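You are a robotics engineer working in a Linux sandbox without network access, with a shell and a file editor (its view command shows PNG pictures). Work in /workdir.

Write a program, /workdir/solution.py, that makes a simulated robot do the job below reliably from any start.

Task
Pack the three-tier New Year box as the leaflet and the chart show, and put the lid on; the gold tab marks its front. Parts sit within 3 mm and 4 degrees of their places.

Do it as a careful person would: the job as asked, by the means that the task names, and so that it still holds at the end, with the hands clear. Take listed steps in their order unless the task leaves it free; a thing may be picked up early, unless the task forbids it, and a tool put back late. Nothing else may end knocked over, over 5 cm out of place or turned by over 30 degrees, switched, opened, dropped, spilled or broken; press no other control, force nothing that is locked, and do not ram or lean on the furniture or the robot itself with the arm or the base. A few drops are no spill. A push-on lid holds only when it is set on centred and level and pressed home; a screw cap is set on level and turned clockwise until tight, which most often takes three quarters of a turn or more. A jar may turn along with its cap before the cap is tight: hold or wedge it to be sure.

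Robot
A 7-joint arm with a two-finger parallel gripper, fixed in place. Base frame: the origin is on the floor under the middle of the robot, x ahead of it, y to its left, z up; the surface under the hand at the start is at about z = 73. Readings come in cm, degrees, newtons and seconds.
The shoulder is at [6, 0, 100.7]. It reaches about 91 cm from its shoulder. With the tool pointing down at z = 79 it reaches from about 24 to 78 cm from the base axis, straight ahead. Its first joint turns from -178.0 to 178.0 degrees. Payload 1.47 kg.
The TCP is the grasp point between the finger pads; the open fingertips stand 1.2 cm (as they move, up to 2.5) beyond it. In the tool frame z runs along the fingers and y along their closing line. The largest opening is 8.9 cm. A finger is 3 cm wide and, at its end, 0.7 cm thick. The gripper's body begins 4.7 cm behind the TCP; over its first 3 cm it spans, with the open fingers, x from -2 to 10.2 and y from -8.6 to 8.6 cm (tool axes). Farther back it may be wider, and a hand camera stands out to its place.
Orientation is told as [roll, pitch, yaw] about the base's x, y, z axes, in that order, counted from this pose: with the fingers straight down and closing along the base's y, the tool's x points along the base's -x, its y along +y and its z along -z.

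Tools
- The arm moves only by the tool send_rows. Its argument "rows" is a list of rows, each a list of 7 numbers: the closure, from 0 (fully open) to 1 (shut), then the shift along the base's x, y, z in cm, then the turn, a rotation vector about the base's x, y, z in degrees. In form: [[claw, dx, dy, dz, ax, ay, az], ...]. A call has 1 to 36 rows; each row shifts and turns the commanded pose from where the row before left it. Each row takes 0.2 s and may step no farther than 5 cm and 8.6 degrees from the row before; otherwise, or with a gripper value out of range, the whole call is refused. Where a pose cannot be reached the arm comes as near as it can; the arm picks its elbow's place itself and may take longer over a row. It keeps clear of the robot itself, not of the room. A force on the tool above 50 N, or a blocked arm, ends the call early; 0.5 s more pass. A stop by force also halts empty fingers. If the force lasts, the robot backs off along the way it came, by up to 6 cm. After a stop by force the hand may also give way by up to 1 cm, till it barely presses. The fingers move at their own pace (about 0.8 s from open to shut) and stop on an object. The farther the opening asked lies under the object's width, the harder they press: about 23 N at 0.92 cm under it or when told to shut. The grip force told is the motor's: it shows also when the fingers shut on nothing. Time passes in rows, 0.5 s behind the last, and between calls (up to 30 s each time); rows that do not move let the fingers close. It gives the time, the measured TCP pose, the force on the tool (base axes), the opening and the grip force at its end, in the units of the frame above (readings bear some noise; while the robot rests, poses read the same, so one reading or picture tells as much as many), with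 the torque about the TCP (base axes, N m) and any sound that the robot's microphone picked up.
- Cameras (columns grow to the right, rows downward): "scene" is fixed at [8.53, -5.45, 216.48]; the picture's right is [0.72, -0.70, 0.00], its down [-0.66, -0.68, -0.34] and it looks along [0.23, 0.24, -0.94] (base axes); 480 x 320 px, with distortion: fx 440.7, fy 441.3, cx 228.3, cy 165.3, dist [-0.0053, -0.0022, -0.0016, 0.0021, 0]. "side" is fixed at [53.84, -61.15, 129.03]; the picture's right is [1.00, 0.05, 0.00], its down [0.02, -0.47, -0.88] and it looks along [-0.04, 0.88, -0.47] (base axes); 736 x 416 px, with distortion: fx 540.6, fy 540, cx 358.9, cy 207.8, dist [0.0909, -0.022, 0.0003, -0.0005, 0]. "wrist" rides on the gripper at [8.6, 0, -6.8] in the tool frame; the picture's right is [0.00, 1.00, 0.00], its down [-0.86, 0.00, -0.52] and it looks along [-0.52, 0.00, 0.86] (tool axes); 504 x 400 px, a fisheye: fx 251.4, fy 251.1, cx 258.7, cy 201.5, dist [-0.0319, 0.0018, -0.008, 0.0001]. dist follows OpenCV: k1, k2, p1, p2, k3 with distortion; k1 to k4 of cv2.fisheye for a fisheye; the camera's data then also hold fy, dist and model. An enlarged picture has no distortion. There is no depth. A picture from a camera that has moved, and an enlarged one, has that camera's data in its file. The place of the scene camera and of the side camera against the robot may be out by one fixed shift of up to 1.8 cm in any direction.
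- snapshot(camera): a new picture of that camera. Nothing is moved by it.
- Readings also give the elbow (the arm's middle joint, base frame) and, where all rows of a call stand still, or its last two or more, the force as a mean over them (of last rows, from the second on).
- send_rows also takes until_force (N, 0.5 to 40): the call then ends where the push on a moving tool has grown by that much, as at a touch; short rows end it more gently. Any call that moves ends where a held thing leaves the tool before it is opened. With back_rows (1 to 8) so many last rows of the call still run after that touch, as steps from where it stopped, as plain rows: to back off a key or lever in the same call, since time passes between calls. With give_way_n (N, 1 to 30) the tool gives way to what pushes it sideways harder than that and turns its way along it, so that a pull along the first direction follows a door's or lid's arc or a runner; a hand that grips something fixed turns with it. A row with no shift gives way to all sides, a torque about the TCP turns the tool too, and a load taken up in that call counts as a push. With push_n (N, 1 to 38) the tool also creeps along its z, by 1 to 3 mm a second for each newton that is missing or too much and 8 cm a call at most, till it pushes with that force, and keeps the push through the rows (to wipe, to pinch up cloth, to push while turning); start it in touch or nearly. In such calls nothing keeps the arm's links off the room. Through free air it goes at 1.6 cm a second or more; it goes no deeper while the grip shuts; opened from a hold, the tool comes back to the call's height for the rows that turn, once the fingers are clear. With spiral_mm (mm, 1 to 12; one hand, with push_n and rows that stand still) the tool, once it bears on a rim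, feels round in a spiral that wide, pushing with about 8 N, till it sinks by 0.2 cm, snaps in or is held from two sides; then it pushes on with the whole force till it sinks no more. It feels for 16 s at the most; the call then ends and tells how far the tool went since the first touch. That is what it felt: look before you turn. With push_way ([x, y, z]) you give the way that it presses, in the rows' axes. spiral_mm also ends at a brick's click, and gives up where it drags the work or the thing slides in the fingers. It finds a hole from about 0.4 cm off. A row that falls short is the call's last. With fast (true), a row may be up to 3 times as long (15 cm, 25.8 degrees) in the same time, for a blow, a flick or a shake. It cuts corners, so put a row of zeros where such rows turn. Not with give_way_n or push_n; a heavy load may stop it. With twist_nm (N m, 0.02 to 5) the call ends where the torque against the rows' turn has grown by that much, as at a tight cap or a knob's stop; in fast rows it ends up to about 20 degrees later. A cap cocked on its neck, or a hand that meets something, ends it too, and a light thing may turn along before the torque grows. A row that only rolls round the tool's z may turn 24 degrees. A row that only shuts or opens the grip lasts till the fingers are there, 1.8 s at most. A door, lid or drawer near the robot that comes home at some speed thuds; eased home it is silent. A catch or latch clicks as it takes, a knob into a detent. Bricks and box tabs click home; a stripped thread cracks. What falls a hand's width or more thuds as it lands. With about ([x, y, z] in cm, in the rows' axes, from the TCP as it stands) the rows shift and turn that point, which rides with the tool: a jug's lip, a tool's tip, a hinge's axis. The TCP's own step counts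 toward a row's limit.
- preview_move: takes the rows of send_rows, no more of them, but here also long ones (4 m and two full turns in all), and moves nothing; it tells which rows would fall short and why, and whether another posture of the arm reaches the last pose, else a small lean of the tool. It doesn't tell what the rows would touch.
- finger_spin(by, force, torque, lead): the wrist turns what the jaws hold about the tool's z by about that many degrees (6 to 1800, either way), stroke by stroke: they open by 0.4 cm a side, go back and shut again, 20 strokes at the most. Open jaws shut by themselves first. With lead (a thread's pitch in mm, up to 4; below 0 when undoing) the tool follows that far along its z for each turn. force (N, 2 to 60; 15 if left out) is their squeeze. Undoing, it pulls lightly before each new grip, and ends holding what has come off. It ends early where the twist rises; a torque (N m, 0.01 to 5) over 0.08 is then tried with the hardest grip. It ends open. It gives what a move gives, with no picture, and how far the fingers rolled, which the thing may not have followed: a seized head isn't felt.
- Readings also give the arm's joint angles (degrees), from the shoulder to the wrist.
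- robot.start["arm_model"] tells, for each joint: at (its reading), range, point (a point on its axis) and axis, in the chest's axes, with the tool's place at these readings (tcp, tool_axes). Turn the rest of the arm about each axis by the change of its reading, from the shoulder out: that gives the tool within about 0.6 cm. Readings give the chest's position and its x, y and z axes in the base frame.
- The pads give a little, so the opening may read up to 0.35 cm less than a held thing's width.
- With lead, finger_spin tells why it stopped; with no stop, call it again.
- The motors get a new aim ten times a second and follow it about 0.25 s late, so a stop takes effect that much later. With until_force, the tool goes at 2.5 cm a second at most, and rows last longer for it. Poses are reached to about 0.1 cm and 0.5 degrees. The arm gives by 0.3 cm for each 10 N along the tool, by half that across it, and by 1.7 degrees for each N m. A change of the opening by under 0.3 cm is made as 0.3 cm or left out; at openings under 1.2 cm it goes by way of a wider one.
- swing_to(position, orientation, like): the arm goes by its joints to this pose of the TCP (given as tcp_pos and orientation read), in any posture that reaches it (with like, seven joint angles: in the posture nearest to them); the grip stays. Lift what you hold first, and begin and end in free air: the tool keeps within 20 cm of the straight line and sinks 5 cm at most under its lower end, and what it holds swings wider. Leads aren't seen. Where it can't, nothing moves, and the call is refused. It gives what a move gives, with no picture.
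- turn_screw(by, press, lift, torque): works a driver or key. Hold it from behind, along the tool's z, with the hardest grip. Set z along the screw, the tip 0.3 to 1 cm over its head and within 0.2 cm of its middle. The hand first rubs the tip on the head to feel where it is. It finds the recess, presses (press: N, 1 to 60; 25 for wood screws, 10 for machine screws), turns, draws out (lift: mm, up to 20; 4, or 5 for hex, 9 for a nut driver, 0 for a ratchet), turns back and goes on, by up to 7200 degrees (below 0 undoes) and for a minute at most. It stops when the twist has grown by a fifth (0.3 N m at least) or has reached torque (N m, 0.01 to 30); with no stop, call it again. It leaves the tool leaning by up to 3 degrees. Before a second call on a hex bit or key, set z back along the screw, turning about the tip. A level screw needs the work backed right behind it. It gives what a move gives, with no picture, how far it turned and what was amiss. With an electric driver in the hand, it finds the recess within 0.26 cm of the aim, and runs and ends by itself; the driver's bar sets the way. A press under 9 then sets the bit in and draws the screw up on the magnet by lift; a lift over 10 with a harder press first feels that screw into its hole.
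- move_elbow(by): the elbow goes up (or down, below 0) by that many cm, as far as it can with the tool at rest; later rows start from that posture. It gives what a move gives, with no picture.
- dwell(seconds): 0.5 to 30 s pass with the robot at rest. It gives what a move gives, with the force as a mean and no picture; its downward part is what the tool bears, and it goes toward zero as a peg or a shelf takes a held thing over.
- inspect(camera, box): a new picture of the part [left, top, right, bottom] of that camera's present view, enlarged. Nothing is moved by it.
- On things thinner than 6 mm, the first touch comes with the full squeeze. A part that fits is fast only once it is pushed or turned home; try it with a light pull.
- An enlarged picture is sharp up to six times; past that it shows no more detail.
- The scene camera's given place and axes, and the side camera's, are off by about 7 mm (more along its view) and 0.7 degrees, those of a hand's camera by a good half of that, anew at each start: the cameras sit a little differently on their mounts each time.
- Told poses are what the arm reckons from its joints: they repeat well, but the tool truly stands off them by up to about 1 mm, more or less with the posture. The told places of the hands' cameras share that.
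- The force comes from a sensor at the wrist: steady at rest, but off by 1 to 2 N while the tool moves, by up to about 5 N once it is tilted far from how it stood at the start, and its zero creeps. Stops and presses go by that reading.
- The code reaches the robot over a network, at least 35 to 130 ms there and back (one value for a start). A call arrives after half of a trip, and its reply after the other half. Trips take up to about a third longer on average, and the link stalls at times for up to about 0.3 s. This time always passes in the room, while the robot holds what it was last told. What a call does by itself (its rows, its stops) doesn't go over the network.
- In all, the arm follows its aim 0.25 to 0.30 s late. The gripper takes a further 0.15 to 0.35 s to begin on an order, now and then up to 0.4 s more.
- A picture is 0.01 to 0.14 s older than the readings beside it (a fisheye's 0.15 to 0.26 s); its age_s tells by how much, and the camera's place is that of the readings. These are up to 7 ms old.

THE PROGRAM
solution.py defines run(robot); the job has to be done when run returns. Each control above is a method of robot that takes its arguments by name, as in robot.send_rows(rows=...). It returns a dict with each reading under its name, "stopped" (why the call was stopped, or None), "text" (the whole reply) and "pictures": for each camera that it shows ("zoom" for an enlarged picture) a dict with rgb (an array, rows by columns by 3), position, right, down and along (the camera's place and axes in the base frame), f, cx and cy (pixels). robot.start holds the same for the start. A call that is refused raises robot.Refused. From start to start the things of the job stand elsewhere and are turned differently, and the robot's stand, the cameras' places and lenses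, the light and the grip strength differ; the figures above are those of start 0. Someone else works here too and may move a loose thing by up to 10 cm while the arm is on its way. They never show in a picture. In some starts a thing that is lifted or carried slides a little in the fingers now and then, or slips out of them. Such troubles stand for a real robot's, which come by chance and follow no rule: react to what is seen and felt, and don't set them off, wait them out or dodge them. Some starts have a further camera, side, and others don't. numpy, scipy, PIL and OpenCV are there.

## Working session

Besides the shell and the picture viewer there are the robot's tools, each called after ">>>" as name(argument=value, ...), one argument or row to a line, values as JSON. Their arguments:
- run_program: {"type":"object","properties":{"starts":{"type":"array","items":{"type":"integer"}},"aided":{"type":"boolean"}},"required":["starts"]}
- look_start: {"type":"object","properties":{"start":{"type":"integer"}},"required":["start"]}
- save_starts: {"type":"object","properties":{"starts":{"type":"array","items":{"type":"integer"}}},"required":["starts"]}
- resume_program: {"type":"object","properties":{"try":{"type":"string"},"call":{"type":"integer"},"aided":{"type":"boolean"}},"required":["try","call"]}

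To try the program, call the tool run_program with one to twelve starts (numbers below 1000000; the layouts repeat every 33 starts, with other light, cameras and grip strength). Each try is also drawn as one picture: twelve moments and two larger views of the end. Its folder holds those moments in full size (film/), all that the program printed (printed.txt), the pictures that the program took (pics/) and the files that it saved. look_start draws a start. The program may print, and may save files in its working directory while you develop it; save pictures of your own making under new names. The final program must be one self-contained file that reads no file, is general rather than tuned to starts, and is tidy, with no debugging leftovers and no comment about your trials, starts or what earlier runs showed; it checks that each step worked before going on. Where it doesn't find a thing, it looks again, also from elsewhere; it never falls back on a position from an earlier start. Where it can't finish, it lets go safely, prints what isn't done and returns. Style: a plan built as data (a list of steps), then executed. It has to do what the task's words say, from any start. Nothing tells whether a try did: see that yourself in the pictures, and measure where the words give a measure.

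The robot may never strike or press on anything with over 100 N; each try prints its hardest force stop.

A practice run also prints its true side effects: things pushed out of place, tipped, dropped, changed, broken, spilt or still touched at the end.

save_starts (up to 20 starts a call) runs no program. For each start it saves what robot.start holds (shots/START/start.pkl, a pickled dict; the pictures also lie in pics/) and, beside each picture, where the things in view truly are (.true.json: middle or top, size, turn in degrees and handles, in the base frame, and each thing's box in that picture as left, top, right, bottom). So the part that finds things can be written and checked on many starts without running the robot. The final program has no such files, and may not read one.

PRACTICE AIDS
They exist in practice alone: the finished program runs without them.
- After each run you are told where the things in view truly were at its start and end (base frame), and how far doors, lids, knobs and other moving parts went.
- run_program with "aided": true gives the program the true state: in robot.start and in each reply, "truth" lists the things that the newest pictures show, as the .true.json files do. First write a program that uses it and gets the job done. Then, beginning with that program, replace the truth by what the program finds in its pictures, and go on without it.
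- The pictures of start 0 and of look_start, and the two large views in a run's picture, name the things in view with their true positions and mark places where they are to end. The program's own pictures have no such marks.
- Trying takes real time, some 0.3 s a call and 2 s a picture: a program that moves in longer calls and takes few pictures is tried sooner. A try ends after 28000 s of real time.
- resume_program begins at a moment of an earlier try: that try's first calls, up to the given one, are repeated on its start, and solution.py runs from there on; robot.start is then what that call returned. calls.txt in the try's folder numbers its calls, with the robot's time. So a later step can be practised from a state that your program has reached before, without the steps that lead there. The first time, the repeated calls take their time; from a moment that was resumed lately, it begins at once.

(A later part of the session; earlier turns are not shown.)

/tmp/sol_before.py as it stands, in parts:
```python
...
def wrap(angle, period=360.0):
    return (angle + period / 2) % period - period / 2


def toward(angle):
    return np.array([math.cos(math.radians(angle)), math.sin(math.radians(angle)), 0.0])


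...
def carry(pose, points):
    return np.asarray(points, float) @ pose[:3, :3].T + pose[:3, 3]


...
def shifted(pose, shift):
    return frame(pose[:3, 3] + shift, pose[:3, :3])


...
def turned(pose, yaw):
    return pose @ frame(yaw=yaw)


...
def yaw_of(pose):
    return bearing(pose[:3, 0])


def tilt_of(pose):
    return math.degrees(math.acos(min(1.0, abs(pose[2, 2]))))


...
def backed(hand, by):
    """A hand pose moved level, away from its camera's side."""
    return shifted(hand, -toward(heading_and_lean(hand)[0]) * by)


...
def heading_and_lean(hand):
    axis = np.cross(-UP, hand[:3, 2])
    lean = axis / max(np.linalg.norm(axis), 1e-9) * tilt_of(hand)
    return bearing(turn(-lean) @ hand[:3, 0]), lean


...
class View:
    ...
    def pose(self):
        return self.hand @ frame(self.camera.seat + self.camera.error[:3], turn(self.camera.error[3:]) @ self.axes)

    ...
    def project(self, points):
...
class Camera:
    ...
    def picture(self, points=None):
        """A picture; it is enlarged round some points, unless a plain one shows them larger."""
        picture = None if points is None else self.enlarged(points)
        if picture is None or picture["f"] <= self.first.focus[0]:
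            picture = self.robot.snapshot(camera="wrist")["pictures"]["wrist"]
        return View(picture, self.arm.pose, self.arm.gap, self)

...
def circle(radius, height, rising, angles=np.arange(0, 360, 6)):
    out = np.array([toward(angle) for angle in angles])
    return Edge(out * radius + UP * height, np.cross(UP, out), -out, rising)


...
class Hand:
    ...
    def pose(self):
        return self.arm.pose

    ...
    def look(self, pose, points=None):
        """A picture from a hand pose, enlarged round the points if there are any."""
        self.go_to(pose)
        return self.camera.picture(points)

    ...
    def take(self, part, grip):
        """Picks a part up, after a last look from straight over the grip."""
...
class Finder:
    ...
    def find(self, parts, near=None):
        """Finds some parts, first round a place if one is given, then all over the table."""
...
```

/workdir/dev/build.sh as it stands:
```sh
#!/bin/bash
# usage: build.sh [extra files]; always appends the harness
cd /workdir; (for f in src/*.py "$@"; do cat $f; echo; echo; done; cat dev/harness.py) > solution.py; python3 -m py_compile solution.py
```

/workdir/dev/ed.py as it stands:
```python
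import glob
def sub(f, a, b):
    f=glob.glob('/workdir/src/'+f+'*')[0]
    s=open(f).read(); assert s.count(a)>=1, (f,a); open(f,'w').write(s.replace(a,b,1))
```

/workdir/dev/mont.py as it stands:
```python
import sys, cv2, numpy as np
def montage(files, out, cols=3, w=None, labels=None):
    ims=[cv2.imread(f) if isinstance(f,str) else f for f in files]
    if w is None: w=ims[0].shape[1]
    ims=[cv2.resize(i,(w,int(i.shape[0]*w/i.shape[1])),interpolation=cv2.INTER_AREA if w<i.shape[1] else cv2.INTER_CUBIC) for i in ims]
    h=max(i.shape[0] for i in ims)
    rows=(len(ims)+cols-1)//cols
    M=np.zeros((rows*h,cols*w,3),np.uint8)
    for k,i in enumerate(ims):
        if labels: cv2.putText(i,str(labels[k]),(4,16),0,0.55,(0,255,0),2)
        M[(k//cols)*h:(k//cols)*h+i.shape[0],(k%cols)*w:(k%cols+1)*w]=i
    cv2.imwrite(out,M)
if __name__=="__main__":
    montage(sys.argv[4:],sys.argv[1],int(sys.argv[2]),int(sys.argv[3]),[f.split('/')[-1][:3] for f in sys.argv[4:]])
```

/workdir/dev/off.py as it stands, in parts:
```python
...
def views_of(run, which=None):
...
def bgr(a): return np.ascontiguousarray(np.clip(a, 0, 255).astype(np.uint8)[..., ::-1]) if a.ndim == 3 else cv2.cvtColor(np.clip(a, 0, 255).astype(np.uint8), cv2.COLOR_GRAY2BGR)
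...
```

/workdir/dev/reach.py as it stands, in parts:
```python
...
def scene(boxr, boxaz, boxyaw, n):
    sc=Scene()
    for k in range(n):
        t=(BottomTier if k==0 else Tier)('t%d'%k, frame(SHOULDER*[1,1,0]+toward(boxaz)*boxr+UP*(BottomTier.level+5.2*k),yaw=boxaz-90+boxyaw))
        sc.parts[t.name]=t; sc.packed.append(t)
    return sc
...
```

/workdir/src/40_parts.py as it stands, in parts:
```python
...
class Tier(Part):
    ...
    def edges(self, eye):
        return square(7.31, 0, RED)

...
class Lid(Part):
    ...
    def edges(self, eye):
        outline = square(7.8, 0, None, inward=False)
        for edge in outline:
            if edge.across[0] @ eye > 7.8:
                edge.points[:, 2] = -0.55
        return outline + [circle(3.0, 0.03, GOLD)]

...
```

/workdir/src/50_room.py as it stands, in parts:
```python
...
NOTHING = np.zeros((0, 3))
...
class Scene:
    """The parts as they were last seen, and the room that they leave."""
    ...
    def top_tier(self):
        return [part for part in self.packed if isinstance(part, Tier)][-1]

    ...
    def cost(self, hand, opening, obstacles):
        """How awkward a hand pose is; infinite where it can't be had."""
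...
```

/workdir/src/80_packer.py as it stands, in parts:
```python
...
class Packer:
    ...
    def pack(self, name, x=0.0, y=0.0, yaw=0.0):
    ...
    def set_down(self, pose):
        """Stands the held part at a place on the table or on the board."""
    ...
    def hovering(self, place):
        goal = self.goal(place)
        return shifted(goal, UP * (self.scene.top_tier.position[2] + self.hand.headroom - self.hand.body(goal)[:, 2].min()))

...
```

```bash
cd /workdir; for s in 23 26 24 25; do echo "== $s"; grep -v '^$' runs/050_start$s/printed.txt | sed -n '/done: top tier: divider from left/,$p' | grep -v "measure Cup\|^       \[\|feel 0.04" | cut -c1-190; done
```

```text
== 23
done: top tier: divider from left to right
   [99] STATE step top tier: short divider in the front half
   [99] NEXT short divider of 21 ways: width 0.4 open 1.5 pick [38.18 46.17 78.1 ] up [ 0.  0. -1.] -> place [ 58.06 -24.56  77.3 ] up [ 0.  0. -1.] part up [0. 0. 1.]
   [101] refine ShortDivider short divider: at [37.49 44.13 77.46] yaw 67.0 tilt 0.0 d [ 0.05 -0.16  0.06] sup 1.00
   [103] lower f4.0: -0.06 over; side [ 0.05 -0.02] [ 0.2  -0.1  -0.13] F [-0.3, 0.0, -0.1] roll -12 
   [107] lower f3.0: 1.95 over; side [-0.02 -0.09] [-0.    0.2   0.03] F [0.0, -0.1, 0.0] roll 20 STOP
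   [108] lower f12.0: 1.18 over; side [0.07 0.02] [ 0.   0.1 -0. ] F [-0.1, -0.1, 0.1] roll 20 STOP
   [116] FELL BACK short divider True
   [118] retrace ShortDivider short divider: at [ 56.61 -23.    77.71] yaw -44.9 tilt 0.0 d [ 0.09 -0.03 -0.01] sup 0.87
   [120] lower f4.0: -0.04 over; side [-0.1  -0.01] [-0.2   0.   -0.19] F [-0.2, 0.0, -0.1] roll -160 
   [124] see_held short divider: at [51.47 -0.3  84.81] yaw 177.48 d [0.   0.01 0.05] [-0.    0.   -0.03] sup 0.47
   [129] lower f3.0: 0.59 over; side [-0.02  0.02] [-0.4   0.2   0.03] F [-0.1, 0.0, 0.0] roll 2 STOP
   [130] lower f6.0: 0.80 over; side [0.02 0.01] [0. 0. 0.] F [0.0, -0.1, 0.4] roll 2 STOP
   [135] refine ShortDivider short divider: at [51.28 -0.3  78.75] yaw 177.8 tilt 0.0 d [0.07 0.04 0.05] sup 1.00
short divider: off [0.05 0.05 0.05] turn [0.  0.  0.3] 
done: top tier: short divider in the front half
   [135] STATE step lid on
   LID grip tilt 28 heading 30 cost 4.1
   LID grip tilt 28 heading 30 cost 4.1
   [137] refine Lid lid: at [64.54 41.56 74.21] yaw 2.1 tilt 0.5 d [-0.01 -0.13 -0.22] sup 1.00
   [138] lower f4.0: -0.04 over; side [-0.02  0.  ] [-0.12  0.02 -0.01] F [-0.8, -0.5, -0.1] roll 3 
   [142] see_held lid: at [51.54 -1.65 82.73] yaw -2.17 d [-0.05  0.16  0.38] [0.73 0.16 0.03] sup 0.84
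   [142] see_held lid: at [51.54 -1.64 82.73] yaw -2.19 d [-0.05  0.16  0.97] [0.72 0.1  0.02] sup 0.84
   [142] see_held lid: at [51.53 -1.75 82.44] yaw -1.80 d [-0.05  0.06  1.29] [ 0.81 -2.4   0.42] sup 0.69
   [144] lower f3.0: 1.11 over; side [ 0.51 -0.06] [-0.24  0.01  0.14] F [-1.3, -0.5, -0.2] roll -29 STOP
   [146] lower f3.0: 0.86 over; side [0.44 0.02] [ 0.05  0.12 -0.21] F [-0.6, -0.2, -0.3] roll -29 STOP
   [148] lower f3.0: 1.31 over; side [0.58 0.04] [ 0.    0.02 -0.12] F [-0.7, -0.3, -2.0] roll -29 STOP
   [150] lower f3.0: 1.26 over; side [0.6  0.02] [-0.13  0.01  0.32] F [-0.8, -0.2, -1.7] roll -29 STOP
   [152] lower f3.0: 0.97 over; side [ 0.51 -0.04] [ 0.25  0.01 -0.03] F [-0.9, 0.2, -2.2] roll -29 STOP
   [154] lower f3.0: 1.33 over; side [0.58 0.07] [ 0.1   0.02 -0.12] F [-0.9, -0.2, 0.0] roll -29 STOP
   [156] lower f3.0: 0.83 over; side [0.41 0.03] [0.01 0.01 0.23] F [-1.3, -0.2, -0.1] roll -28 STOP
   [157] lower f12.0: 0.78 over; side [0.34 0.  ] [-0.1  0.   0. ] F [-1.1, -0.1, 0.2] roll -28 STOP
   [161] refine Lid lid: at [54.5  -0.45 80.62] yaw -2.9 tilt 0.5 d [ 0.02 -0.03  0.07] sup 0.85
lid: off [ 0.02 -0.03  0.07] turn [-0.  -0.5 -0.5] 
done: lid on
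real time 296 s, cpu 29 s, 164 calls
== 26
done: top tier: divider from left to right
   [99] STATE step top tier: short divider in the front half
   [99] NEXT short divider of 34 ways: width 0.4 open 1.5 pick [-2.55 58.68 78.1 ] up [ 0.  0. -1.] -> place [58.16 14.15 77.3 ] up [ 0.  0. -1.] part up [0. 0. 1.]
   [101] refine ShortDivider short divider: at [-0.99 57.24 77.41] yaw 134.5 tilt 0.0 d [ 0.07 -0.1   0.01] sup 1.00
   [103] lower f4.0: -0.00 over; side [ 0.02 -0.01] [-0.   -0.2  -0.12] F [-0.1, 0.0, 0.1] roll -36 
   [108] lower f3.0: 1.49 over; side [-0.04 -0.05] [0.2  0.   0.32] F [0.0, 0.1, 0.4] roll 45 STOP
   [109] lower f12.0: 1.49 over; side [ 0.08 -0.06] [-0.  0.  0.] F [0.3, 0.1, 0.5] roll 45 STOP
   [117] FELL BACK short divider True
   [119] retrace ShortDivider short divider: at [56.23 14.97 77.54] yaw -30.7 tilt 0.0 d [ 0.   -0.16 -0.  ] sup 0.53
short divider: the short divider is not where it was
   [121] STATE step top tier: short divider in the front half
   [127] FELL BACK short divider True
   [129] retrace ShortDivider short divider: at [56.32 14.97 77.6 ] yaw -30.6 tilt 0.0 d [ 0.03 -0.13  0.  ] sup 0.56
   [131] lower f4.0: 0.05 over; side [-0.03  0.02] [0.2  0.1  0.04] F [-0.1, 0.0, 0.1] roll -134 
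   [135] see_held short divider: at [37.35 39.64 85.02] yaw -141.19 d [0.   0.01 0.21] [-0.    0.02 -0.03] sup 0.40
   [140] lower f3.0: 2.01 over; side [ 0.07 -0.01] [0.2  0.   0.06] F [0.2, -0.4, 0.1] roll 13 STOP
   [141] lower f7.0: 0.47 over; side [ 0.01 -0.01] [ 0.3  -0.3   0.06] F [-0.2, -0.1, 0.3] roll 13 STOP
   [142] lower f6.0: 0.81 over; side [-0.01 -0.01] [-0.4  0.4 -0. ] F [-0.1, 0.0, 0.3] roll 13 STOP
   [147] refine ShortDivider short divider: at [37.34 39.53 78.77] yaw -141.7 tilt 0.0 d [0.07 0.05 0.07] sup 1.00
short divider: off [0.04 0.03 0.07] turn [ 0.   0.  -0.5] 
done: top tier: short divider in the front half
   [147] STATE step lid on
   LID grip tilt 28 heading 30 cost 4.1
   LID grip tilt 28 heading 30 cost 4.1
   [149] refine Lid lid: at [19.14 80.83 74.11] yaw 31.4 tilt 0.7 d [-0.19 -0.02 -0.11] sup 0.97
   [150] lower f4.0: -0.01 over; side [ 0.02 -0.01] [ 0.15 -0.15 -0.17] F [0.1, 0.0, 0.3] roll 20 
   [154] see_held lid: at [38.5  38.78 82.87] yaw 38.84 d [-0.06  0.32  0.55] [ 0.66 -0.54  0.11] sup 0.80
   [154] see_held lid: at [38.77 38.63 82.41] yaw 39.06 d [0.05 0.03 0.69] [ 0.23 -1.24  0.32] sup 0.88
   [154] see_held lid: at [38.78 38.62 82.4 ] yaw 39.00 d [0.05 0.02 1.28] [ 0.24 -1.17  0.26] sup 0.86
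   [156] lower f3.0: 0.92 over; side [0.43 0.  ] [ 0.11 -0.16  0.12] F [0.0, -0.1, -1.7] roll -18 STOP
   [158] lower f3.0: 0.54 over; side [0.27 0.  ] [ 0.31 -0.06  0.12] F [0.4, -0.5, 0.2] roll -18 STOP
   [159] lower f12.0: 0.79 over; side [ 0.33 -0.03] [-0.41  0.1  -0.18] F [-0.9, -1.1, 1.4] roll -18 STOP
   [163] refine Lid lid: at [39.79 41.67 80.56] yaw 38.9 tilt 0.2 d [-0.01  0.04  0.01] sup 0.86
lid: off [-0.01  0.04  0.01] turn [-0.1 -0.2  0.1] 
done: lid on
real time 296 s, cpu 31 s, 166 calls
== 24
done: top tier: divider from left to right
   [100] STATE step top tier: short divider in the front half
   [100] NEXT short divider of 37 ways: width 0.4 open 1.5 pick [28.83 32.74 78.1 ] up [ 0.  0. -1.] -> place [ 55.   -39.95  77.3 ] up [ 0.  0. -1.] part up [0. 0. 1.]
   [102] refine ShortDivider short divider: at [28.96 30.6  77.35] yaw 92.7 tilt 0.0 d [ 0.06 -0.02 -0.05] sup 1.00
   [104] lower f4.0: -0.03 over; side [ 0.   -0.01] [-0.1  -0.2   0.19] F [-0.3, -1.0, 0.0] roll -38 
   [110] lower f3.0: 1.48 over; side [-0.06 -0.11] [ 0.1  -0.   -0.29] F [-0.1, -0.7, 0.8] roll 51 STOP
   [111] lower f12.0: 1.49 over; side [ 0.03 -0.02] [ 0.1  0.2 -0. ] F [0.3, -0.5, 0.5] roll 51 STOP
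   [119] FELL BACK short divider True
   [121] retrace ShortDivider short divider: at [ 55.12 -37.73  77.55] yaw -89.8 tilt 0.0 d [ 0.05 -0.04  0.03] sup 0.87
   [123] lower f4.0: -0.09 over; side [-0.02 -0.02] [-0.1   0.1  -0.04] F [-0.1, -0.4, 0.2] roll 53 
   [127] see_held short divider: at [46.85 -9.96 84.8 ] yaw -6.45 d [ 0.   -0.02  0.05] [ 0. -0. -0.] sup 0.40
   [132] lower f3.0: 3.29 over; side [ 0.07 -0.04] [ 0.1 -0.   0. ] F [-0.7, -0.8, -0.7] roll -8 STOP
   [133] lower f7.0: 0.45 over; side [0.05 0.02] [0.1 0.1 0. ] F [0.2, -0.7, -0.2] roll -8 STOP
   [134] lower f6.0: 0.80 over; side [-0.03 -0.03] [-0.  0. -0.] F [0.2, -0.7, -0.1] roll -8 STOP
   [139] refine ShortDivider short divider: at [46.82 -9.96 78.68] yaw -5.7 tilt 0.0 d [-0.   -0.01 -0.02] sup 1.00
short divider: off [-0.07 -0.02 -0.02] turn [0.  0.  0.3] 
done: top tier: short divider in the front half
   [139] STATE step lid on
   LID grip tilt 28 heading 30 cost 4.0
   LID grip tilt 28 heading 30 cost 4.0
   [141] refine Lid lid: at [57.22 31.11 74.14] yaw 2.3 tilt 0.1 d [-0.07 -0.07  0.14] sup 1.00
   [142] lower f4.0: -0.04 over; side [ 0.   -0.01] [-0.08 -0.33  0.32] F [1.3, -0.5, -1.0] roll -1 
   [146] see_held lid: at [ 40.65 -10.7   82.84] yaw -5.77 d [-0.09  0.17  0.44] [1.3  0.   0.06] sup 0.86
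   [146] see_held lid: at [ 40.73 -10.9   82.45] yaw -5.86 d [ 0.01 -0.02  0.65] [ 0.72 -0.63 -0.03] sup 0.85
   [146] see_held lid: at [ 40.74 -10.9   82.44] yaw -5.87 d [ 0.01 -0.02  1.24] [ 0.69 -0.58 -0.04] sup 0.91
   [148] lower f3.0: 1.35 over; side [0.67 0.  ] [ 0.01  0.18 -0.23] F [0.6, -0.2, -1.2] roll -39 STOP
   [150] lower f3.0: 1.21 over; side [0.54 0.03] [ 0.14 -0.13  0.47] F [0.8, -0.2, -2.5] roll -39 STOP
   [152] lower f3.0: 1.39 over; side [0.68 0.03] [ 0.01  0.08 -0.23] F [0.7, 0.0, -0.8] roll -39 STOP
   [154] lower f3.0: 1.34 over; side [0.61 0.06] [ 0.01  0.08 -0.23] F [0.9, -0.3, -1.2] roll -39 STOP
   [156] lower f3.0: 1.21 over; side [ 0.58 -0.04] [-0.28  0.07  0.12] F [1.3, 0.5, -1.9] roll -39 STOP
   [158] lower f3.0: 1.38 over; side [0.58 0.04] [ 0.17 -0.12  0.03] F [0.4, 0.1, -0.4] roll -39 STOP
   [160] lower f3.0: 1.33 over; side [0.66 0.02] [ 0.17 -0.12  0.03] F [1.5, -0.4, -2.8] roll -39 STOP
   [164] see_held lid: at [ 40.63 -10.95  83.56] yaw -5.87 d [ 0.01  0.   -0.01] [0.57 0.18 0.19] sup 0.87
   [164] see_held lid: at [ 40.63 -10.94  83.55] yaw -5.91 d [0.01 0.01 0.58] [0.44 0.06 0.15] sup 0.85
   [164] see_held lid: at [ 40.63 -10.92  83.53] yaw -5.96 d [0.01 0.03 1.16] [ 0.25 -0.08  0.1 ] sup 0.83
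   [166] lower f3.0: 1.34 over; side [0.56 0.03] [-0.32 -0.1   0.11] F [0.9, -0.2, -1.4] roll -39 STOP
   [168] lower f3.0: 0.88 over; side [0.43 0.04] [0.48 0.1  0.12] F [0.7, -0.1, -1.3] roll -39 STOP
   [170] lower f3.0: 1.35 over; side [0.63 0.01] [-0.09 -0.08 -0.33] F [0.2, 0.2, -1.4] roll -39 STOP
   [172] lower f3.0: 1.13 over; side [0.48 0.  ] [-0.17  0.3   0.22] F [1.1, 0.3, -1.2] roll -39 STOP
   [174] lower f3.0: 1.25 over; side [0.56 0.06] [ 0.17 -0.39 -0.07] F [1.3, 0.0, -2.3] roll -39 STOP
   [176] lower f3.0: 1.40 over; side [0.64 0.11] [ 0.02  0.31 -0.14] F [0.5, 0.3, -1.5] roll -39 STOP
   [178] lower f3.0: 1.05 over; side [ 0.48 -0.02] [-0.32 -0.2   0.11] F [0.8, -0.2, -0.8] roll -38 STOP
lid: the lid does not go in
   [182] lower f3.0: 0.84 over; side [0.42 0.01] [0.07 0.07 0.31] F [1.3, -0.7, -0.2] roll -1 STOP
   LID grip tilt 28 heading -30 cost 4.0
   LID grip tilt 28 heading -30 cost 4.0
   [186] refine Lid lid: at [57.32 30.95 74.17] yaw 92.3 tilt 0.3 d [-0.21 -0.07 -0.31] sup 0.95
   [187] lower f4.0: -0.02 over; side [-0.02 -0.01] [0.07 0.15 0.05] F [0.8, -0.5, -0.9] roll -31 
   [191] see_held lid: at [40.76 -7.74 82.53] yaw -6.38 d [-0.17 -0.13  0.16] [-0.86 -3.72 -0.56] sup 0.75
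   [191] see_held lid: at [40.95 -7.61 82.3 ] yaw -5.97 d [0.   0.03 0.53] [ 0.3  -1.38 -0.13] sup 0.87
   [191] see_held lid: at [40.94 -7.61 82.29] yaw -5.96 d [0.   0.02 1.12] [ 0.31 -1.44 -0.11] sup 0.87
   [193] lower f3.0: 0.53 over; side [0.23 0.  ] [-0.03 -0.29 -0.19] F [1.1, -0.6, -2.5] roll 22 STOP
   [194] lower f12.0: 0.75 over; side [ 0.34 -0.  ] [ 0.15 -0.    0.09] F [0.2, -0.7, -1.5] roll 22 STOP
   [200] refine Lid lid: at [43.73 -9.54 80.61] yaw -5.9 tilt 0.2 d [0.05 0.01 0.06] sup 0.89
lid: off [0.05 0.01 0.06] turn [-0.  -0.2  0.2] 
done: lid on
real time 354 s, cpu 31 s, 203 calls
== 25
done: top tier: divider from left to right
   [94] STATE step top tier: short divider in the front half
   [94] NEXT short divider of 38 ways: width 0.4 open 1.5 pick [38.45 45.62 78.1 ] up [ 0.  0. -1.] -> place [ 52.85 -30.66  77.3 ] up [ 0.  0. -1.] part up [0. 0. 1.]
   [96] refine ShortDivider short divider: at [38.38 43.46 77.4 ] yaw 88.5 tilt 0.0 d [0.04 0.03 0.  ] sup 1.00
   [98] lower f4.0: -0.07 over; side [-0.02 -0.06] [-0.2  -0.3   0.09] F [-0.2, -0.2, 0.3] roll -34 
   [103] lower f3.0: 1.48 over; side [ 0.01 -0.05] [-0.1   0.   -0.19] F [-0.1, 0.1, 0.7] roll 27 STOP
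   [104] lower f12.0: 1.50 over; side [0.03 0.  ] [-0.  0.  0.] F [-0.4, 0.3, 1.0] roll 27 STOP
   [112] FELL BACK short divider True
   [114] retrace ShortDivider short divider: at [ 51.9  -28.93  77.69] yaw -60.2 tilt 0.0 d [ 0.01  0.08 -0.01] sup 0.87
   [116] lower f4.0: 0.10 over; side [-0.04  0.02] [ 0.1  -0.2   0.01] F [-0.3, 0.1, 0.4] roll -153 
   [120] see_held short divider: at [55.09  2.22 84.98] yaw 178.67 d [0.   0.01 0.16] [-0.    0.01 -0.04] sup 0.47
   [125] lower f3.0: 2.17 over; side [ 0.03 -0.02] [-0.1   0.01 -0.04] F [-0.4, 0.0, 0.3] roll 4 STOP
   [126] lower f7.0: 0.58 over; side [ 0.03 -0.01] [-0.1   0.01 -0.04] F [-0.6, -0.1, 0.5] roll 4 STOP
   [127] lower f6.0: 0.80 over; side [ 0.02 -0.  ] [ 0. -0. -0.] F [-0.5, -0.2, 0.7] roll 4 STOP
   [132] refine ShortDivider short divider: at [55.13  2.19 78.76] yaw 178.4 tilt 0.0 d [-0.04  0.07  0.06] sup 0.99
short divider: off [-0.01  0.04  0.06] turn [ 0.  0. -0.] 
done: top tier: short divider in the front half
   [132] STATE step lid on
   LID grip tilt 28 heading 30 cost 3.9
   LID grip tilt 28 heading 30 cost 3.9
   [134] refine Lid lid: at [66.65 38.52 74.13] yaw -2.2 tilt 0.2 d [-0.13  0.08  0.08] sup 0.97
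   [135] lower f4.0: -0.02 over; side [-0.04 -0.07] [-0.04 -0.04  0.14] F [-0.4, 0.0, 0.3] roll 5 
   [139] see_held lid: at [55.44  0.52 82.43] yaw -1.36 d [ 0.03 -0.02  0.1 ] [ 0.78 -1.13  0.01] sup 0.85
   [139] see_held lid: at [55.44  0.52 82.42] yaw -1.37 d [ 0.03 -0.01  0.7 ] [ 0.78 -1.15  0.  ] sup 0.83
   [139] see_held lid: at [55.44  0.52 82.42] yaw -1.38 d [ 0.03 -0.01  1.29] [ 0.78 -1.19 -0.01] sup 0.84
   [141] lower f3.0: 0.56 over; side [0.23 0.08] [ 0.01  0.1  -0.04] F [-0.5, 0.1, 0.3] roll -26 STOP
   [142] lower f12.0: 0.79 over; side [ 0.33 -0.04] [-0.06  0.   -0.09] F [-1.3, 0.0, 0.9] roll -26 STOP
   [146] refine Lid lid: at [58.25  2.16 80.61] yaw -1.2 tilt 0.7 d [-0.02 -0.01  0.06] sup 0.89
lid: off [-0.02 -0.01  0.06] turn [-0.1 -0.7  0.2] 
done: lid on
real time 277 s, cpu 29 s, 149 calls
```

```bash
cd /workdir; cat src/30_camera.py src/35_edges.py; cat dev/data.py dev/ov.py
```

```text
# ---------------------------------------------------------------- pictures


def fingertip(gap):
    """How far the fingertips stand beyond the TCP at an opening."""
    return float(np.interp(gap, [0.0, 2.0, 3.5, 4.9, 6.5, 7.8, WIDEST], [2.5, 2.48, 2.4, 2.25, 1.95, 1.6, 1.2]))


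def finger_blocks(gap):
    """Pad, back rib and links of each finger, as opposite corners in the hand's axes."""
    tip, half = fingertip(gap), gap / 2
    blocks = [((-1.6, half, tip - 4.1), (1.6, half + 0.7, tip)),
              ((-0.8, half + 0.7, tip - 4.4), (0.8, half + 1.4, tip - 0.85))]
    blocks += [((-1.7, half, -7.0), (1.7, min(half + out, 8.6), tip - back)) for out, back in ((2.3, 4.1), (3.4, 4.9), (4.3, 5.7), (5.2, 6.5))]
    return [(np.multiply(low, (1, side, 1)), np.multiply(high, (1, side, 1))) for low, high in blocks for side in (1, -1)]


class View:
    """A picture of the hand camera, with the place that it was taken from."""

    def __init__(self, picture, hand, gap, camera):
        self.rgb = picture["rgb"].astype(np.float32)
        self.focus = np.array([picture["f"], picture.get("fy", picture["f"])])
        self.middle = np.array([picture["cx"], picture["cy"]])
        self.bend = picture["dist"] if picture.get("model") == "fisheye" else None
        self.axes = hand[:3, :3].T @ np.c_[picture["right"], picture["down"], picture["along"]]
        self.hand, self.gap, self.camera = hand, gap, camera
        self.clear = self.outside_hand()

    @property
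    def pose(self):
        return self.hand @ frame(self.camera.seat + self.camera.error[:3], turn(self.camera.error[3:]) @ self.axes)

    @property
    def eye(self):
        return self.pose[:3, 3]

    def bent(self, angle):
        return angle * np.polyval(np.r_[self.bend[::-1], 1.0], angle ** 2)

    def project(self, points):
        pose = self.pose
        local = (np.asarray(points, float) - pose[:3, 3]) @ pose[:3, :3]
        if self.bend is None:
            return local[..., :2] / np.maximum(local[..., 2:], 0.3) * self.focus + self.middle
        across = np.maximum(np.linalg.norm(local[..., :2], axis=-1, keepdims=True), 1e-9)
        angle = np.minimum(np.arctan2(across, local[..., 2:]), 1.3)
        return local[..., :2] / across * self.bent(angle) * self.focus + self.middle

    def rays(self):
        """The direction in which each pixel looks."""
        offsets = (np.dstack(np.indices(self.rgb.shape[:2])[::-1]) - self.middle) / self.focus
        across, angles = np.linalg.norm(offsets, axis=-1, keepdims=True) + 1e-9, np.linspace(0, 1.3, 131)
        angle = np.arctan(across) if self.bend is None else np.interp(across, self.bent(angles), angles)
        return np.dstack([offsets / across * np.sin(angle), np.cos(angle)]) @ self.pose[:3, :3].T

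    def outline(self, points):
        """The pixels that a convex body covers."""
        mask = np.zeros(self.rgb.shape[:2], np.uint8)
        hull = cv2.convexHull(np.clip(self.project(points), -3000, 3000).round().astype(np.int32))
        return cv2.fillConvexPoly(mask, hull, 1) > 0

    def outside_hand(self):
        """The pixels that show the room, not the hand or the lens's dark edge."""
        clear = np.ones(self.rgb.shape[:2], bool)
        for low, high in finger_blocks(self.gap):
            low, high = np.minimum(low, high) - 0.25, np.maximum(low, high) + 0.25
            clear &= ~self.outline(carry(self.hand, corners(low, high)))
        if self.bend is not None:
            rows, columns = np.indices(clear.shape)
            clear &= (np.hypot(columns - self.middle[0], rows - self.middle[1]) < 0.93 * self.focus[0]) & (rows < 360)
        return clear

    def without(self, points):
        """This view less the pixels that a convex body covers."""
        view = copy.copy(self)
        view.clear = self.clear & ~self.outline(points)
        return view

    def distances(self, parts):
        """For each pixel, how far its ray runs to the first block of some parts."""
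        rays, nearest = self.rays(), np.full(self.clear.shape, np.inf)
        for part in parts:
            for block in np.array(part.blocks, float):
                covered = self.outline(carry(part.pose, corners(*block)))
                ends = (block[:, None] - carry(np.linalg.inv(part.pose), self.eye)) / (rays[covered] @ part.pose[:3, :3] + 1e-9)
                nearest[covered] = np.minimum(nearest[covered], ends.min(0).max(-1))
        return nearest

    def read(self, pixels, layer):
        shape = pixels.shape[:-1]
        pixels = pixels.reshape(-1, shape[-1], 2).astype(np.float32)
        values = cv2.remap(layer, pixels[..., 0], pixels[..., 1], cv2.INTER_LINEAR)
        return values.reshape(shape + layer.shape[2:])

    def logs(self, points):
        """The log colours that this view shows at some points."""
        return np.log(self.read(self.project(points), self.rgb) + 10)


class Camera:
    """The hand camera and what is known of its seat on the hand."""

    def __init__(self, robot, arm):
        self.robot, self.arm = robot, arm
        picture = robot.start["pictures"]["wrist"]
        self.seat = carry(np.linalg.inv(arm.pose), picture["position"])
        self.error = np.zeros(6)
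        self.first = View(picture, arm.pose, arm.gap, self)

    def picture(self, points=None):
        """A picture; it is enlarged round some points, unless a plain one shows them larger."""
        picture = None if points is None else self.enlarged(points)
        if picture is None or picture["f"] <= self.first.focus[0]:
            picture = self.robot.snapshot(camera="wrist")["pictures"]["wrist"]
        return View(picture, self.arm.pose, self.arm.gap, self)

    def enlarged(self, points):
        pixels = self.first.project(carry(self.first.hand @ np.linalg.inv(self.arm.pose), points))
        limits, half = np.array(self.first.rgb.shape[1::-1]), max(40, np.ptp(pixels, axis=0).max() / 2)
        if half >= 160:
            return None
        middle = np.clip((pixels.min(0) + pixels.max(0)) / 2, half, limits - half - 1)
        return self.robot.inspect(camera="wrist", box=[int(v) for v in np.r_[middle - half, middle + half]])["pictures"]["zoom"]


class Sheet:
    """A square of a plane, in cells, that pictures are laid out on."""

    def __init__(self, pose, half, cell):
        steps = np.arange(-round(half / cell), round(half / cell) + 1) * cell
        x, y = np.meshgrid(steps, steps)
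        self.cell, self.points = cell, carry(pose, np.stack([x, y, 0 * x], -1))
        self.pose, self.half = pose, steps[-1]

    def distance_from(self, position):
        return np.linalg.norm(self.points[..., :2] - position[:2], axis=-1)

    def laid_out(self, views):
        """The log colours of the views on this sheet, each cell mostly from the view that looks straightest at it."""
        total, weights = np.zeros(self.points.shape), np.zeros(self.points.shape[:2])
        for view in views:
            pixels, rays = view.project(self.points), self.points - view.eye
            inside = view.read(pixels, cv2.distanceTransform(view.clear.astype(np.uint8), cv2.DIST_L2, 3))
            weight = (np.abs(rays @ self.pose[:3, 2]) / np.linalg.norm(rays, axis=-1)) ** 24 * np.minimum(inside / 8, 1)
            total += weight[..., None] * np.log(view.read(pixels, view.rgb) + 10)
            weights += weight
        unseen = weights < 1e-12
        nearest = tuple(ndimage.distance_transform_edt(unseen, return_distances=False, return_indices=True))
        return (total / np.maximum(weights, 1e-12)[..., None]).astype(np.float32)[nearest]

    def best_places(self, layers, stencil, yaws, allowed, count=1, spacing=4.0):
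        """Scores and poses of the allowed places where a stencil matches the layers best."""
        grid = Sheet(frame(), min(11.0, self.half), self.cell).points
        scores = []
        for yaw in yaws:
            local = grid @ turn(UP * yaw)
            weights = stencil(local[..., 0], local[..., 1])
            scores.append(sum(filtered(layer, weight) for layer, weight in zip(layers, weights)))
        best, places = np.where(allowed, np.max(scores, axis=0), -np.inf), []
        for _ in range(count):
            row, column = np.unravel_index(best.argmax(), best.shape)
            yaw = yaws[int(np.argmax([score[row, column] for score in scores]))]
            places.append((float(best[row, column]), frame(self.points[row, column], self.pose[:3, :3] @ turn(UP * yaw))))
            best[self.distance_from(self.points[row, column]) < spacing] = -np.inf
        return places


def filtered(layer, weights):
    return cv2.filter2D(layer, -1, np.float32(weights))


def mean_over(region):
    return region / region.sum()


def redness(logs):
    return logs[..., 0] - logs[..., 1]


def yellowness(logs):
    return logs[..., 1] - logs[..., 2]


def tones(logs):
    return np.stack([logs[..., 1], redness(logs), yellowness(logs)], -1)


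def slopes(logs, cell, blur):
    """The colour gradient's strength (0 to 1) and its direction, as cosine and sine of twice the angle."""
    smooth = tones(cv2.GaussianBlur(logs, (0, 0), blur / cell)) * np.float32([1.0, 1.5, 1.5])
    down, right = np.gradient(smooth, cell, axis=(0, 1))
    energy = (right ** 2 + down ** 2).sum(-1)
    parts = energy, (right ** 2 - down ** 2).sum(-1), 2 * (right * down).sum(-1)
    return [np.float32(part / (energy + 0.004 / blur ** 2)) for part in parts]
# ---------------------------------------------------------------- fitting edges

RED, PALE, GOLD = (1.0, -1.0, 0.0), (0.3, 0.5, 0.2), (0.5, 0.5, -1.0)


@dataclass
class Edge:
    """Points of an edge; the colour mix `rising` grows along `across`, or any colour changes there if it is None."""
    points: np.ndarray
    along: np.ndarray
    across: np.ndarray
    rising: tuple = None


def straight(start, end, across, rising, spacing=0.35):
    count = max(3, round(np.linalg.norm(np.subtract(end, start)) / spacing))
    along = np.subtract(end, start) / np.linalg.norm(np.subtract(end, start))
    return Edge(np.linspace(start, end, count), np.tile(along, (count, 1)), np.tile(across, (count, 1)), rising)


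def circle(radius, height, rising, angles=np.arange(0, 360, 6)):
    out = np.array([toward(angle) for angle in angles])
    return Edge(out * radius + UP * height, np.cross(UP, out), -out, rising)


def square(half, height, rising, inward=True):
    sides = [(toward(angle), toward(angle + 90)) for angle in (0, 90, 180, 270)]
    return [straight(out * half + UP * height - side * (half - 0.4), out * half + UP * height + side * (half - 0.4),
                     -out if inward else out, rising) for out, side in sides]


def silhouette(eye, middles, radii, bearings, rising):
    """For each ball, the point of its outline that lies toward a bearing."""
    rays = (eye - middles) / np.linalg.norm(eye - middles, axis=1, keepdims=True)
    along = np.cross(rays, [toward(angle) for angle in bearings])
    along /= np.linalg.norm(along, axis=1, keepdims=True)
    out = np.cross(along, rays)
    return Edge(middles + out * radii[:, None], along, -out, rising)


@dataclass
class Marks:
    """Where one view shows the edge points of a part."""
    view: View
    points: np.ndarray
    pixels: np.ndarray
    normals: np.ndarray
    spread: np.ndarray
    looked_for: int

    def misses(self, pose):
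        return ((self.view.project(carry(pose, self.points)) - self.pixels) * self.normals).sum(1) / self.spread


def trace(view, pose, edge, reach, slack):
    """Looks across an edge, up to reach each way, for the step in the picture."""
    points = carry(pose, edge.points)
    pixels = view.project(points)
    along, across = (view.project(points + 0.02 * way @ pose[:3, :3].T) - pixels for way in (edge.along, edge.across))
    along /= np.maximum(np.linalg.norm(along, axis=1, keepdims=True), 1e-9)
    normals = along[:, ::-1] * [1, -1]
    normals *= np.where((normals * across).sum(1) < 0, -1, 1)[:, None]
    scale = view.focus[0] / np.linalg.norm(points - view.eye, axis=1)
    span = np.maximum(reach * scale, 2.0)
    steps = np.arange(-math.ceil(span.max()) - 4, math.ceil(span.max()) + 4.1, 0.5)
    lines = pixels[:, None] + normals[:, None] * steps[:, None]
    sideways = along[:, None] * np.clip(0.06 * scale, 0.7, 3.0)[:, None, None]
    colours = np.mean([view.read(lines + sideways * k, view.rgb) for k in (-1, -0.5, 0, 0.5, 1)], axis=0)
    change = 2 * ndimage.gaussian_filter1d(colours, 1.8, axis=1, order=1, mode="nearest")
    change = np.linalg.norm(change, axis=-1) / 1.7 if edge.rising is None else change @ edge.rising
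    peaks = (change > np.roll(change, 1, 1)) & (change >= np.roll(change, -1, 1)) & (np.abs(steps) <= span[:, None])
    best = np.where(peaks, change * np.exp(-0.5 * (steps / span[:, None]) ** 2), 0).argmax(1).clip(1, len(steps) - 2)
    rows = np.arange(len(points))
    before, peak, after = (change[rows, best + k] for k in (-1, 0, 1))
    offset = steps[best] + 0.25 * (after - before) / np.maximum(2 * peak - before - after, 1e-6)
    found = pixels + normals * offset[:, None]
    clear = view.clear.astype(np.float32)
    shown = view.read(pixels[None], clear)[0] > 0.99
    good = shown & peaks[rows, best] & (peak > 1.5) & (view.read(found[None], clear)[0] > 0.99)
    spread = np.hypot(0.3 + 2.0 / np.maximum(peak, 1.5), slack * scale)
    return edge.points[good], found[good], normals[good], spread[good], int(shown.sum())


def marks(view, part, pose, reach):
    eye = carry(np.linalg.inv(pose), view.eye)
    *columns, looked_for = zip(*(trace(view, pose, edge, reach, part.slack) for edge in part.edges(eye)))
    return Marks(view, *(np.concatenate(column) for column in columns), sum(looked_for))


def softened(misses, scale):
    """Residuals whose squares sum to a loss that lets outliers go."""
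    return np.sign(misses) * scale * np.sqrt(np.log1p((misses / scale) ** 2))


def support_of(found, pose):
    return sum((np.abs(m.misses(pose)) < 2).sum() for m in found) / max(30, sum(m.looked_for for m in found))


def fit(part, views, guess, freedom, reaches=(0.6, 0.3, 0.15, 0.08)):
    """The pose near a guess at which the part's edges lie on the pictures, and the share of them that do.

    freedom tells how far the guess may be out, in shift and turn along its own axes."""
    freedom = np.asarray(freedom, float)
    free, step = freedom > 0, np.zeros(6)

    def posed(values):
        step[free] = values * freedom[free]
        return nudged(guess, step)

    values = np.zeros(free.sum())
    for reach in reaches:
        found = [marks(view, part, posed(values), reach) for view in views]
        values = least_squares(
            lambda v: np.concatenate([softened(m.misses(posed(v)), 1.0 + 8 * reach) for m in found] + [3 * v]),
            values, max_nfev=12).x
    return posed(values), support_of(found, posed(values))


def best_of(fits):
    return max(fits, key=lambda found: found[1])


def calibrate(camera, part, views):
    """Finds the camera's true seat, and with it the place of a level part whose height is known. Gives the support."""
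    guess, slack, results = part.pose, np.array([2.0, 2.0, 5.0, 0.4, 0.4, 0.4, 0.6, 0.6, 0.6]), []

    def misses(trial, found, scale):
        x, y, yaw, *error = trial * slack
        camera.error, part.pose = np.array(error), nudged(guess, [x, y, 0, 0, 0, yaw])
        return np.concatenate([softened(m.misses(part.pose), scale) for m in found] + [3 * trial])

    for box, seat in itertools.product([0 * UP] + ring(0.7, 0, 60), [0 * UP] + ring(0.6, 0, 90)):
        values, found = np.r_[box, seat, 0, 0, 0] / slack, []
        for reach in (0.9, 0.5, 0.25, 0.12, 0.08):
            misses(values, [], 1.0)
            found = [marks(view, part, part.pose, reach) for view in views]
            values = least_squares(misses, values, args=(found, 1.0 + 8 * reach), max_nfev=15).x
        misses(values, [], 1.0)
        results.append((values, support_of(found, part.pose)))
        if results[-1][1] > 0.9:
            break
    values, support = best_of(results)
    misses(values, [], 1.0)
    return support
import glob, pickle, cv2, numpy as np, json, os
def load(run):
    """log with rgb put back: list of (name, kw, reply)"""
    L = pickle.load(open(f'{run}/log.pkl', 'rb'))
    files = sorted((f for f in glob.glob(f'{run}/pics/*.png') if not os.path.basename(f).startswith('000_')), key=lambda f: int(os.path.basename(f).split('_')[0]))
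    k = 0
    for name, kw, r in L:
        if name in ('snapshot', 'inspect') and 'pictures' in r:
            for p in r['pictures'].values():
                p['file'] = files[k]; k += 1
    return L
def with_rgb(p):
    p = dict(p); p['rgb'] = cv2.imread(p['file'])[..., ::-1].copy(); return p
def survey_run(s): return glob.glob(f'/workdir/runs/01[12]_start{s}')[0]
def things(L):
    out = {}
    for name, kw, r in L:
        t = r.get('truth')
        if not t: continue
        for x in (t if isinstance(t, list) else t.get('things', [])):
            out[(x['name'], tuple(np.round(x['centre'], 0)))] = x
    return list(out.values())
"""overlay of located poses: ov.py RUN call... (calls with a LOCATED line)"""
import sys; from off import *
run=glob.glob(f'/workdir/runs/{sys.argv[1]}*')[0]; ks=list(map(int,sys.argv[2:]))
V,L=views_of(run,set(k-j for k in ks for j in (0,2,4,6,8,10))); V={v.call:v for v in V}
KIND={k.__name__:k for k in (Tier,BottomTier,Lid,Rack,Tray,Cup,Divider,CrossDivider,ShortDivider)}
err=[e[2]['camera_error'] for e in L if 'camera_error' in e[2]]
if not err: err=[pickle.load(open(sorted(glob.glob(run+'/state_*.pkl'))[0],'rb'))['error']]
rows=[]
for k in ks:
    d=[x for x in L[k][2]['dbg'] if x[0]=='locate'][-1]; part=KIND[d[1]](d[2]); P=d[4]; ims=[]
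    for j in (8,4,2,0):
        if k-j not in V: ims.append(np.zeros((300,300,3),np.uint8)); continue
        v=V[k-j]; v.camera.error=err[-1]; im=bgr(v.rgb).copy()
        for q in v.project(carry(P,part.shape().edges(carry(np.linalg.inv(P),v.eye))[0].points)): cv2.circle(im,tuple(np.int32(q)),2,(0,255,0),-1)
        im=cv2.resize(im,(300,300),interpolation=cv2.INTER_AREA); cv2.putText(im,str(k-j),(2,12),0,0.45,(255,0,0),1); ims.append(im)
    rows.append(np.hstack(ims))
cv2.imwrite('/workdir/view/m.png',np.vstack(rows))
```

```bash
cd /workdir/dev; cat off.py; cat > lidov.py <<'E'
import sys; from off import *
ims=[]
for a in sys.argv[1:]:
    r,k=a.split(':'); k=int(k); run=glob.glob(f'/workdir/runs/{r}*')[0]
    V,L=views_of(run,{k}); v=V[0]
    err=[e[2]['camera_error'] for e in L if 'camera_error' in e[2]]; v.camera.error=err[-1]
    im=cv2.resize(bgr(v.rgb),None,fx=1.5,fy=1.5,interpolation=cv2.INTER_CUBIC)
    d=[x for x in L[k][2]['dbg'] if x[0]=='see_held']
    for P,c in ((d[0][3],(0,255,0)),(d[0][4],(255,0,255))):
        for e in Lid('l').edges(carry(np.linalg.inv(P),v.eye)):
            for q in v.project(carry(P,e.points[::2])): cv2.circle(im,tuple(np.int32((q+0.5)*1.5)),1,c,-1)
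    ims.append(im)
cv2.imwrite('/workdir/view/m.png',np.vstack([np.hstack(ims[i:i+2]) for i in range(0,len(ims),2)]))
E
python3 lidov.py 050_start24:146 050_start23:142 050_start26:154 050_start25:139
```

```text
"""offline helpers: exec the sources, build Views from logs"""
import sys, glob, types
sys.path.insert(0, '/workdir/dev')
from data import *
from mont import montage
for f in sorted(glob.glob('/workdir/src/*.py')): exec(compile(open(f).read(), f, 'exec'))
class FakeRobot:
    def __init__(s, run, L):
        s.start = dict(L[0][2]); s.start['pictures'] = {k: dict(v, rgb=cv2.imread(f'{run}/pics/000_{k}.png')[..., ::-1].copy()) for k, v in s.start['pictures'].items()}
def views_of(run, which=None):
    L = load(run); out = []
    if 'wrist' in L[0][2]['pictures']:
        rb = FakeRobot(run, L); arm = Arm(rb); cam = Camera(rb, arm)
    else:
        S = pickle.load(open(sorted(glob.glob(run + '/state_*.pkl'))[0], 'rb')); arm = Arm(types.SimpleNamespace(start=L[0][2])); cam = types.SimpleNamespace(seat=S['seat'], error=S['error'])
    for k, (name, kw, r) in enumerate(L):
        if 'tcp_pos' in r and name != 'start': arm.read(r)
        if name in ('snapshot', 'inspect') and 'pictures' in r and (which is None or k in which):
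            v = View(with_rgb(list(r['pictures'].values())[0]), arm.pose, arm.gap, cam); v.call = k; out.append(v)
    return out, L
def bgr(a): return np.ascontiguousarray(np.clip(a, 0, 255).astype(np.uint8)[..., ::-1]) if a.ndim == 3 else cv2.cvtColor(np.clip(a, 0, 255).astype(np.uint8), cv2.COLOR_GRAY2BGR)
def tagged(s, batch='014'):
    """views of a collection run, with the camera calibrated"""
    run=f'/workdir/runs/{batch}_start{s}'; V,L=views_of(run); cam=V[0].camera
    for v in V: v.tag=L[v.call][2].get('tag'); v.truth=L[v.call][2].get('truth') or []
    C=[v for v in V if v.tag=='calib']; C=C[1:] if s==10 else C
    t=[x for x in C[-1].truth if 'footed' in x['name']][0]
    bot=Tier('b',frame(np.r_[t['centre'][:2],80]-toward(t['yaw']-90)*0.4,yaw=t['yaw']))
    f=f'{run}/calib.pkl'
    if os.path.exists(f): cam.error,bot.pose=pickle.load(open(f,'rb'))
    else: calibrate(cam,bot,C); pickle.dump((cam.error,bot.pose),open(f,'wb'))
    return V,L,bot
S12=[0,2,4,5,7,8,10,13,14,17,20,22]
```

View /workdir/view/m.png

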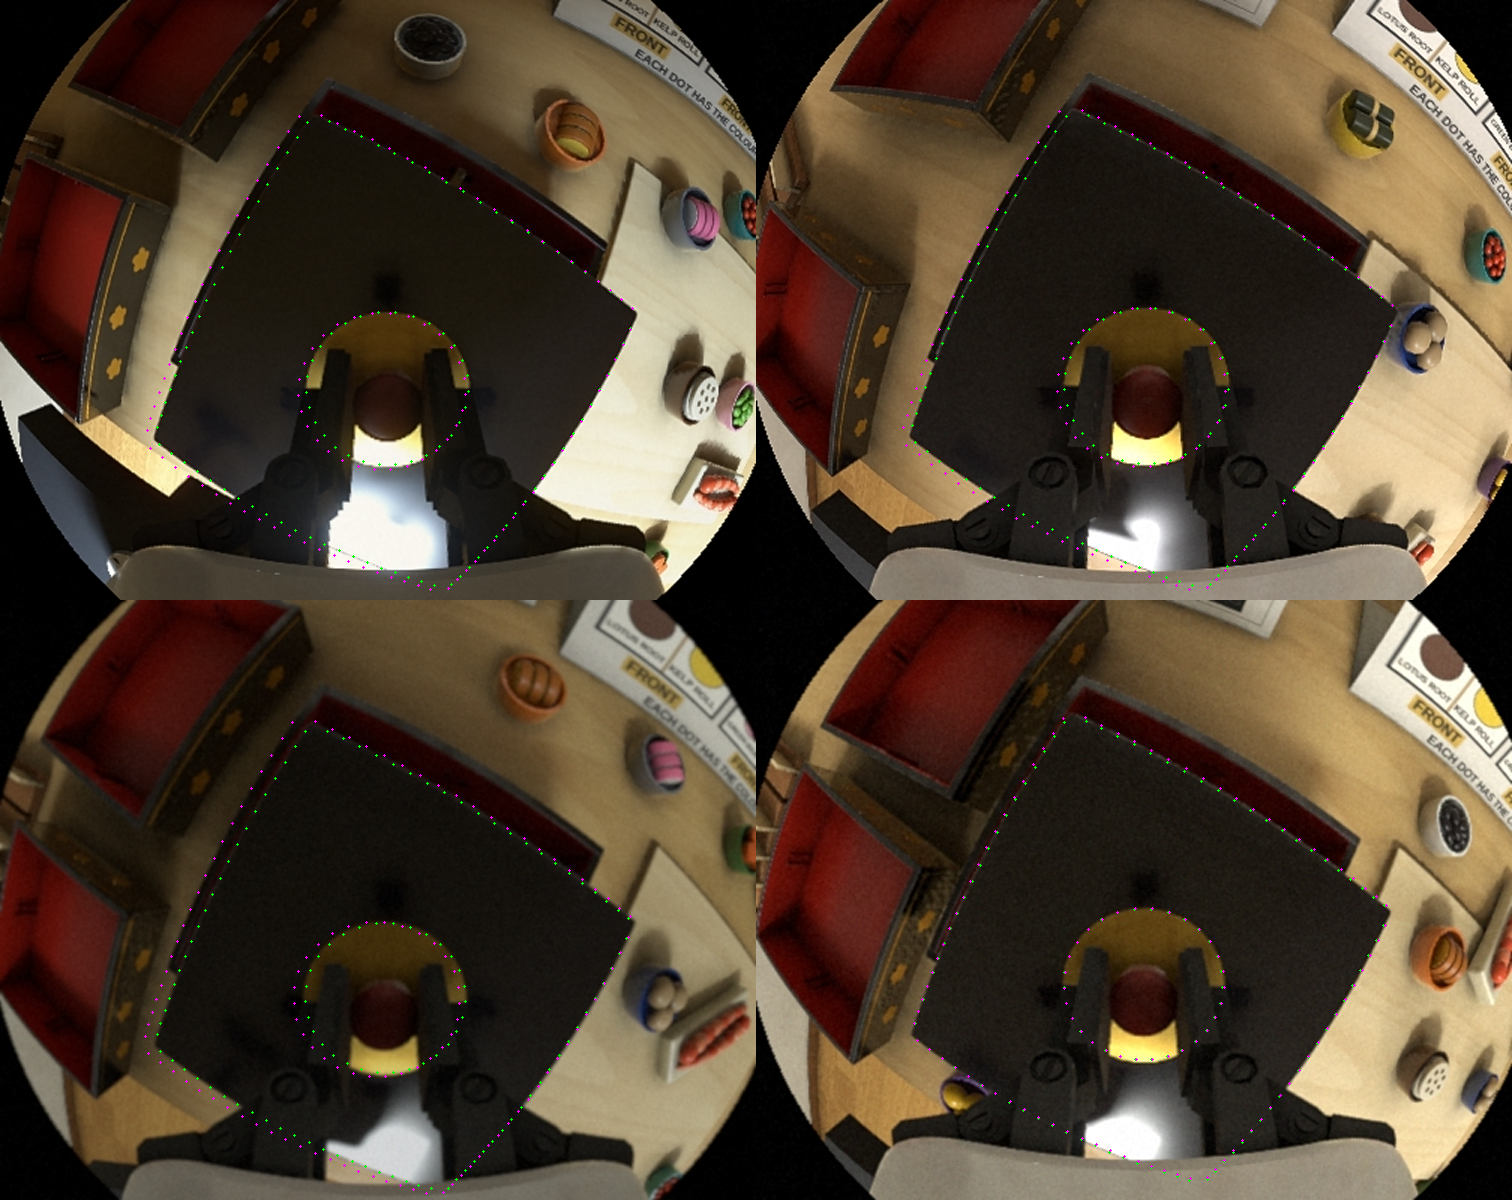

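```bash
cd /workdir/dev; python3 - <<'E'
from ed import sub
sub('80_packer','''        """Hovers over the box and measures it and the held part in one picture."""
        for _ in range(3):
            view = self.hand.look(backed(self.hovering(place), part.aside))
''','''        """Hovers over the box and measures it and the held part in one picture. The part's sides hide the box's."""
        for _ in range(3):
            hand = self.hovering(place)
            askew = wrap(heading_and_lean(hand)[0] - yaw_of(self.scene.top_tier.pose), 90)
            view = self.hand.look(backed(hand, part.aside, askew))
''')
sub('10_geometry','''def backed(hand, by):
    """A hand pose moved level, away from its camera's side."""
    return shifted(hand, -toward(heading_and_lean(hand)[0]) * by)
''','''def backed(hand, by, askew=0.0):
    """A hand pose moved level, away from its camera's side or askew from that."""
    return shifted(hand, -toward(heading_and_lean(hand)[0] - askew) * by)
''')
E
cd ..; cat > dev/exp_lid.py <<'E'
# ---- practice: the lid is taken slantwise, put on, taken back, and so on
_wp0 = Scene.ways_to_pack
_WANT = [0, 0]
def _wp(self, part, obstacles, pose):
    ways = _wp0(self, part, obstacles, pose)
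    if isinstance(part, Lid):
        odd = [w for w in ways if abs(heading_and_lean(w[1].hand)[0] - _WANT[1]) < 1 and abs(tilt_of(w[1].hand) - _WANT[0]) < 1]
        ways = odd or ways
    return ways
Scene.ways_to_pack = _wp
def _lid(packer, pitch, yaw):
    _WANT[:] = pitch, yaw
    lid = packer.scene.parts["lid"]; home = lid.pose.copy()
    packer.pack("lid")
    print("   LID grip tilt %.0f heading %.0f" % (tilt_of(packer.hand.grip.hand), heading_and_lean(packer.hand.grip.hand)[0]))
    packer.scene.packed.remove(lid)
    grip = packer.hand.grip
    packer.hand.take(lid, grip); packer.set_down(lid_home[0] if lid_home else min((turned(home, y) for y in range(0, 360, 90)), key=lambda p: packer.scene.cost(p @ grip.hand, 4.5, NOTHING)))
    packer.finder.find([lid], lid.middle)
lid_home = []
PLAN = PLAN[:1] + [("lid %d %d" % k, _lid, k) for k in ((28, 30), (36, -30), (45, 0), (45, 30), (20, -30), (36, 30))]
E
bash dev/build.sh dev/debug.py dev/exp_lid.py dev/state.py
```

```text
(no output)
```

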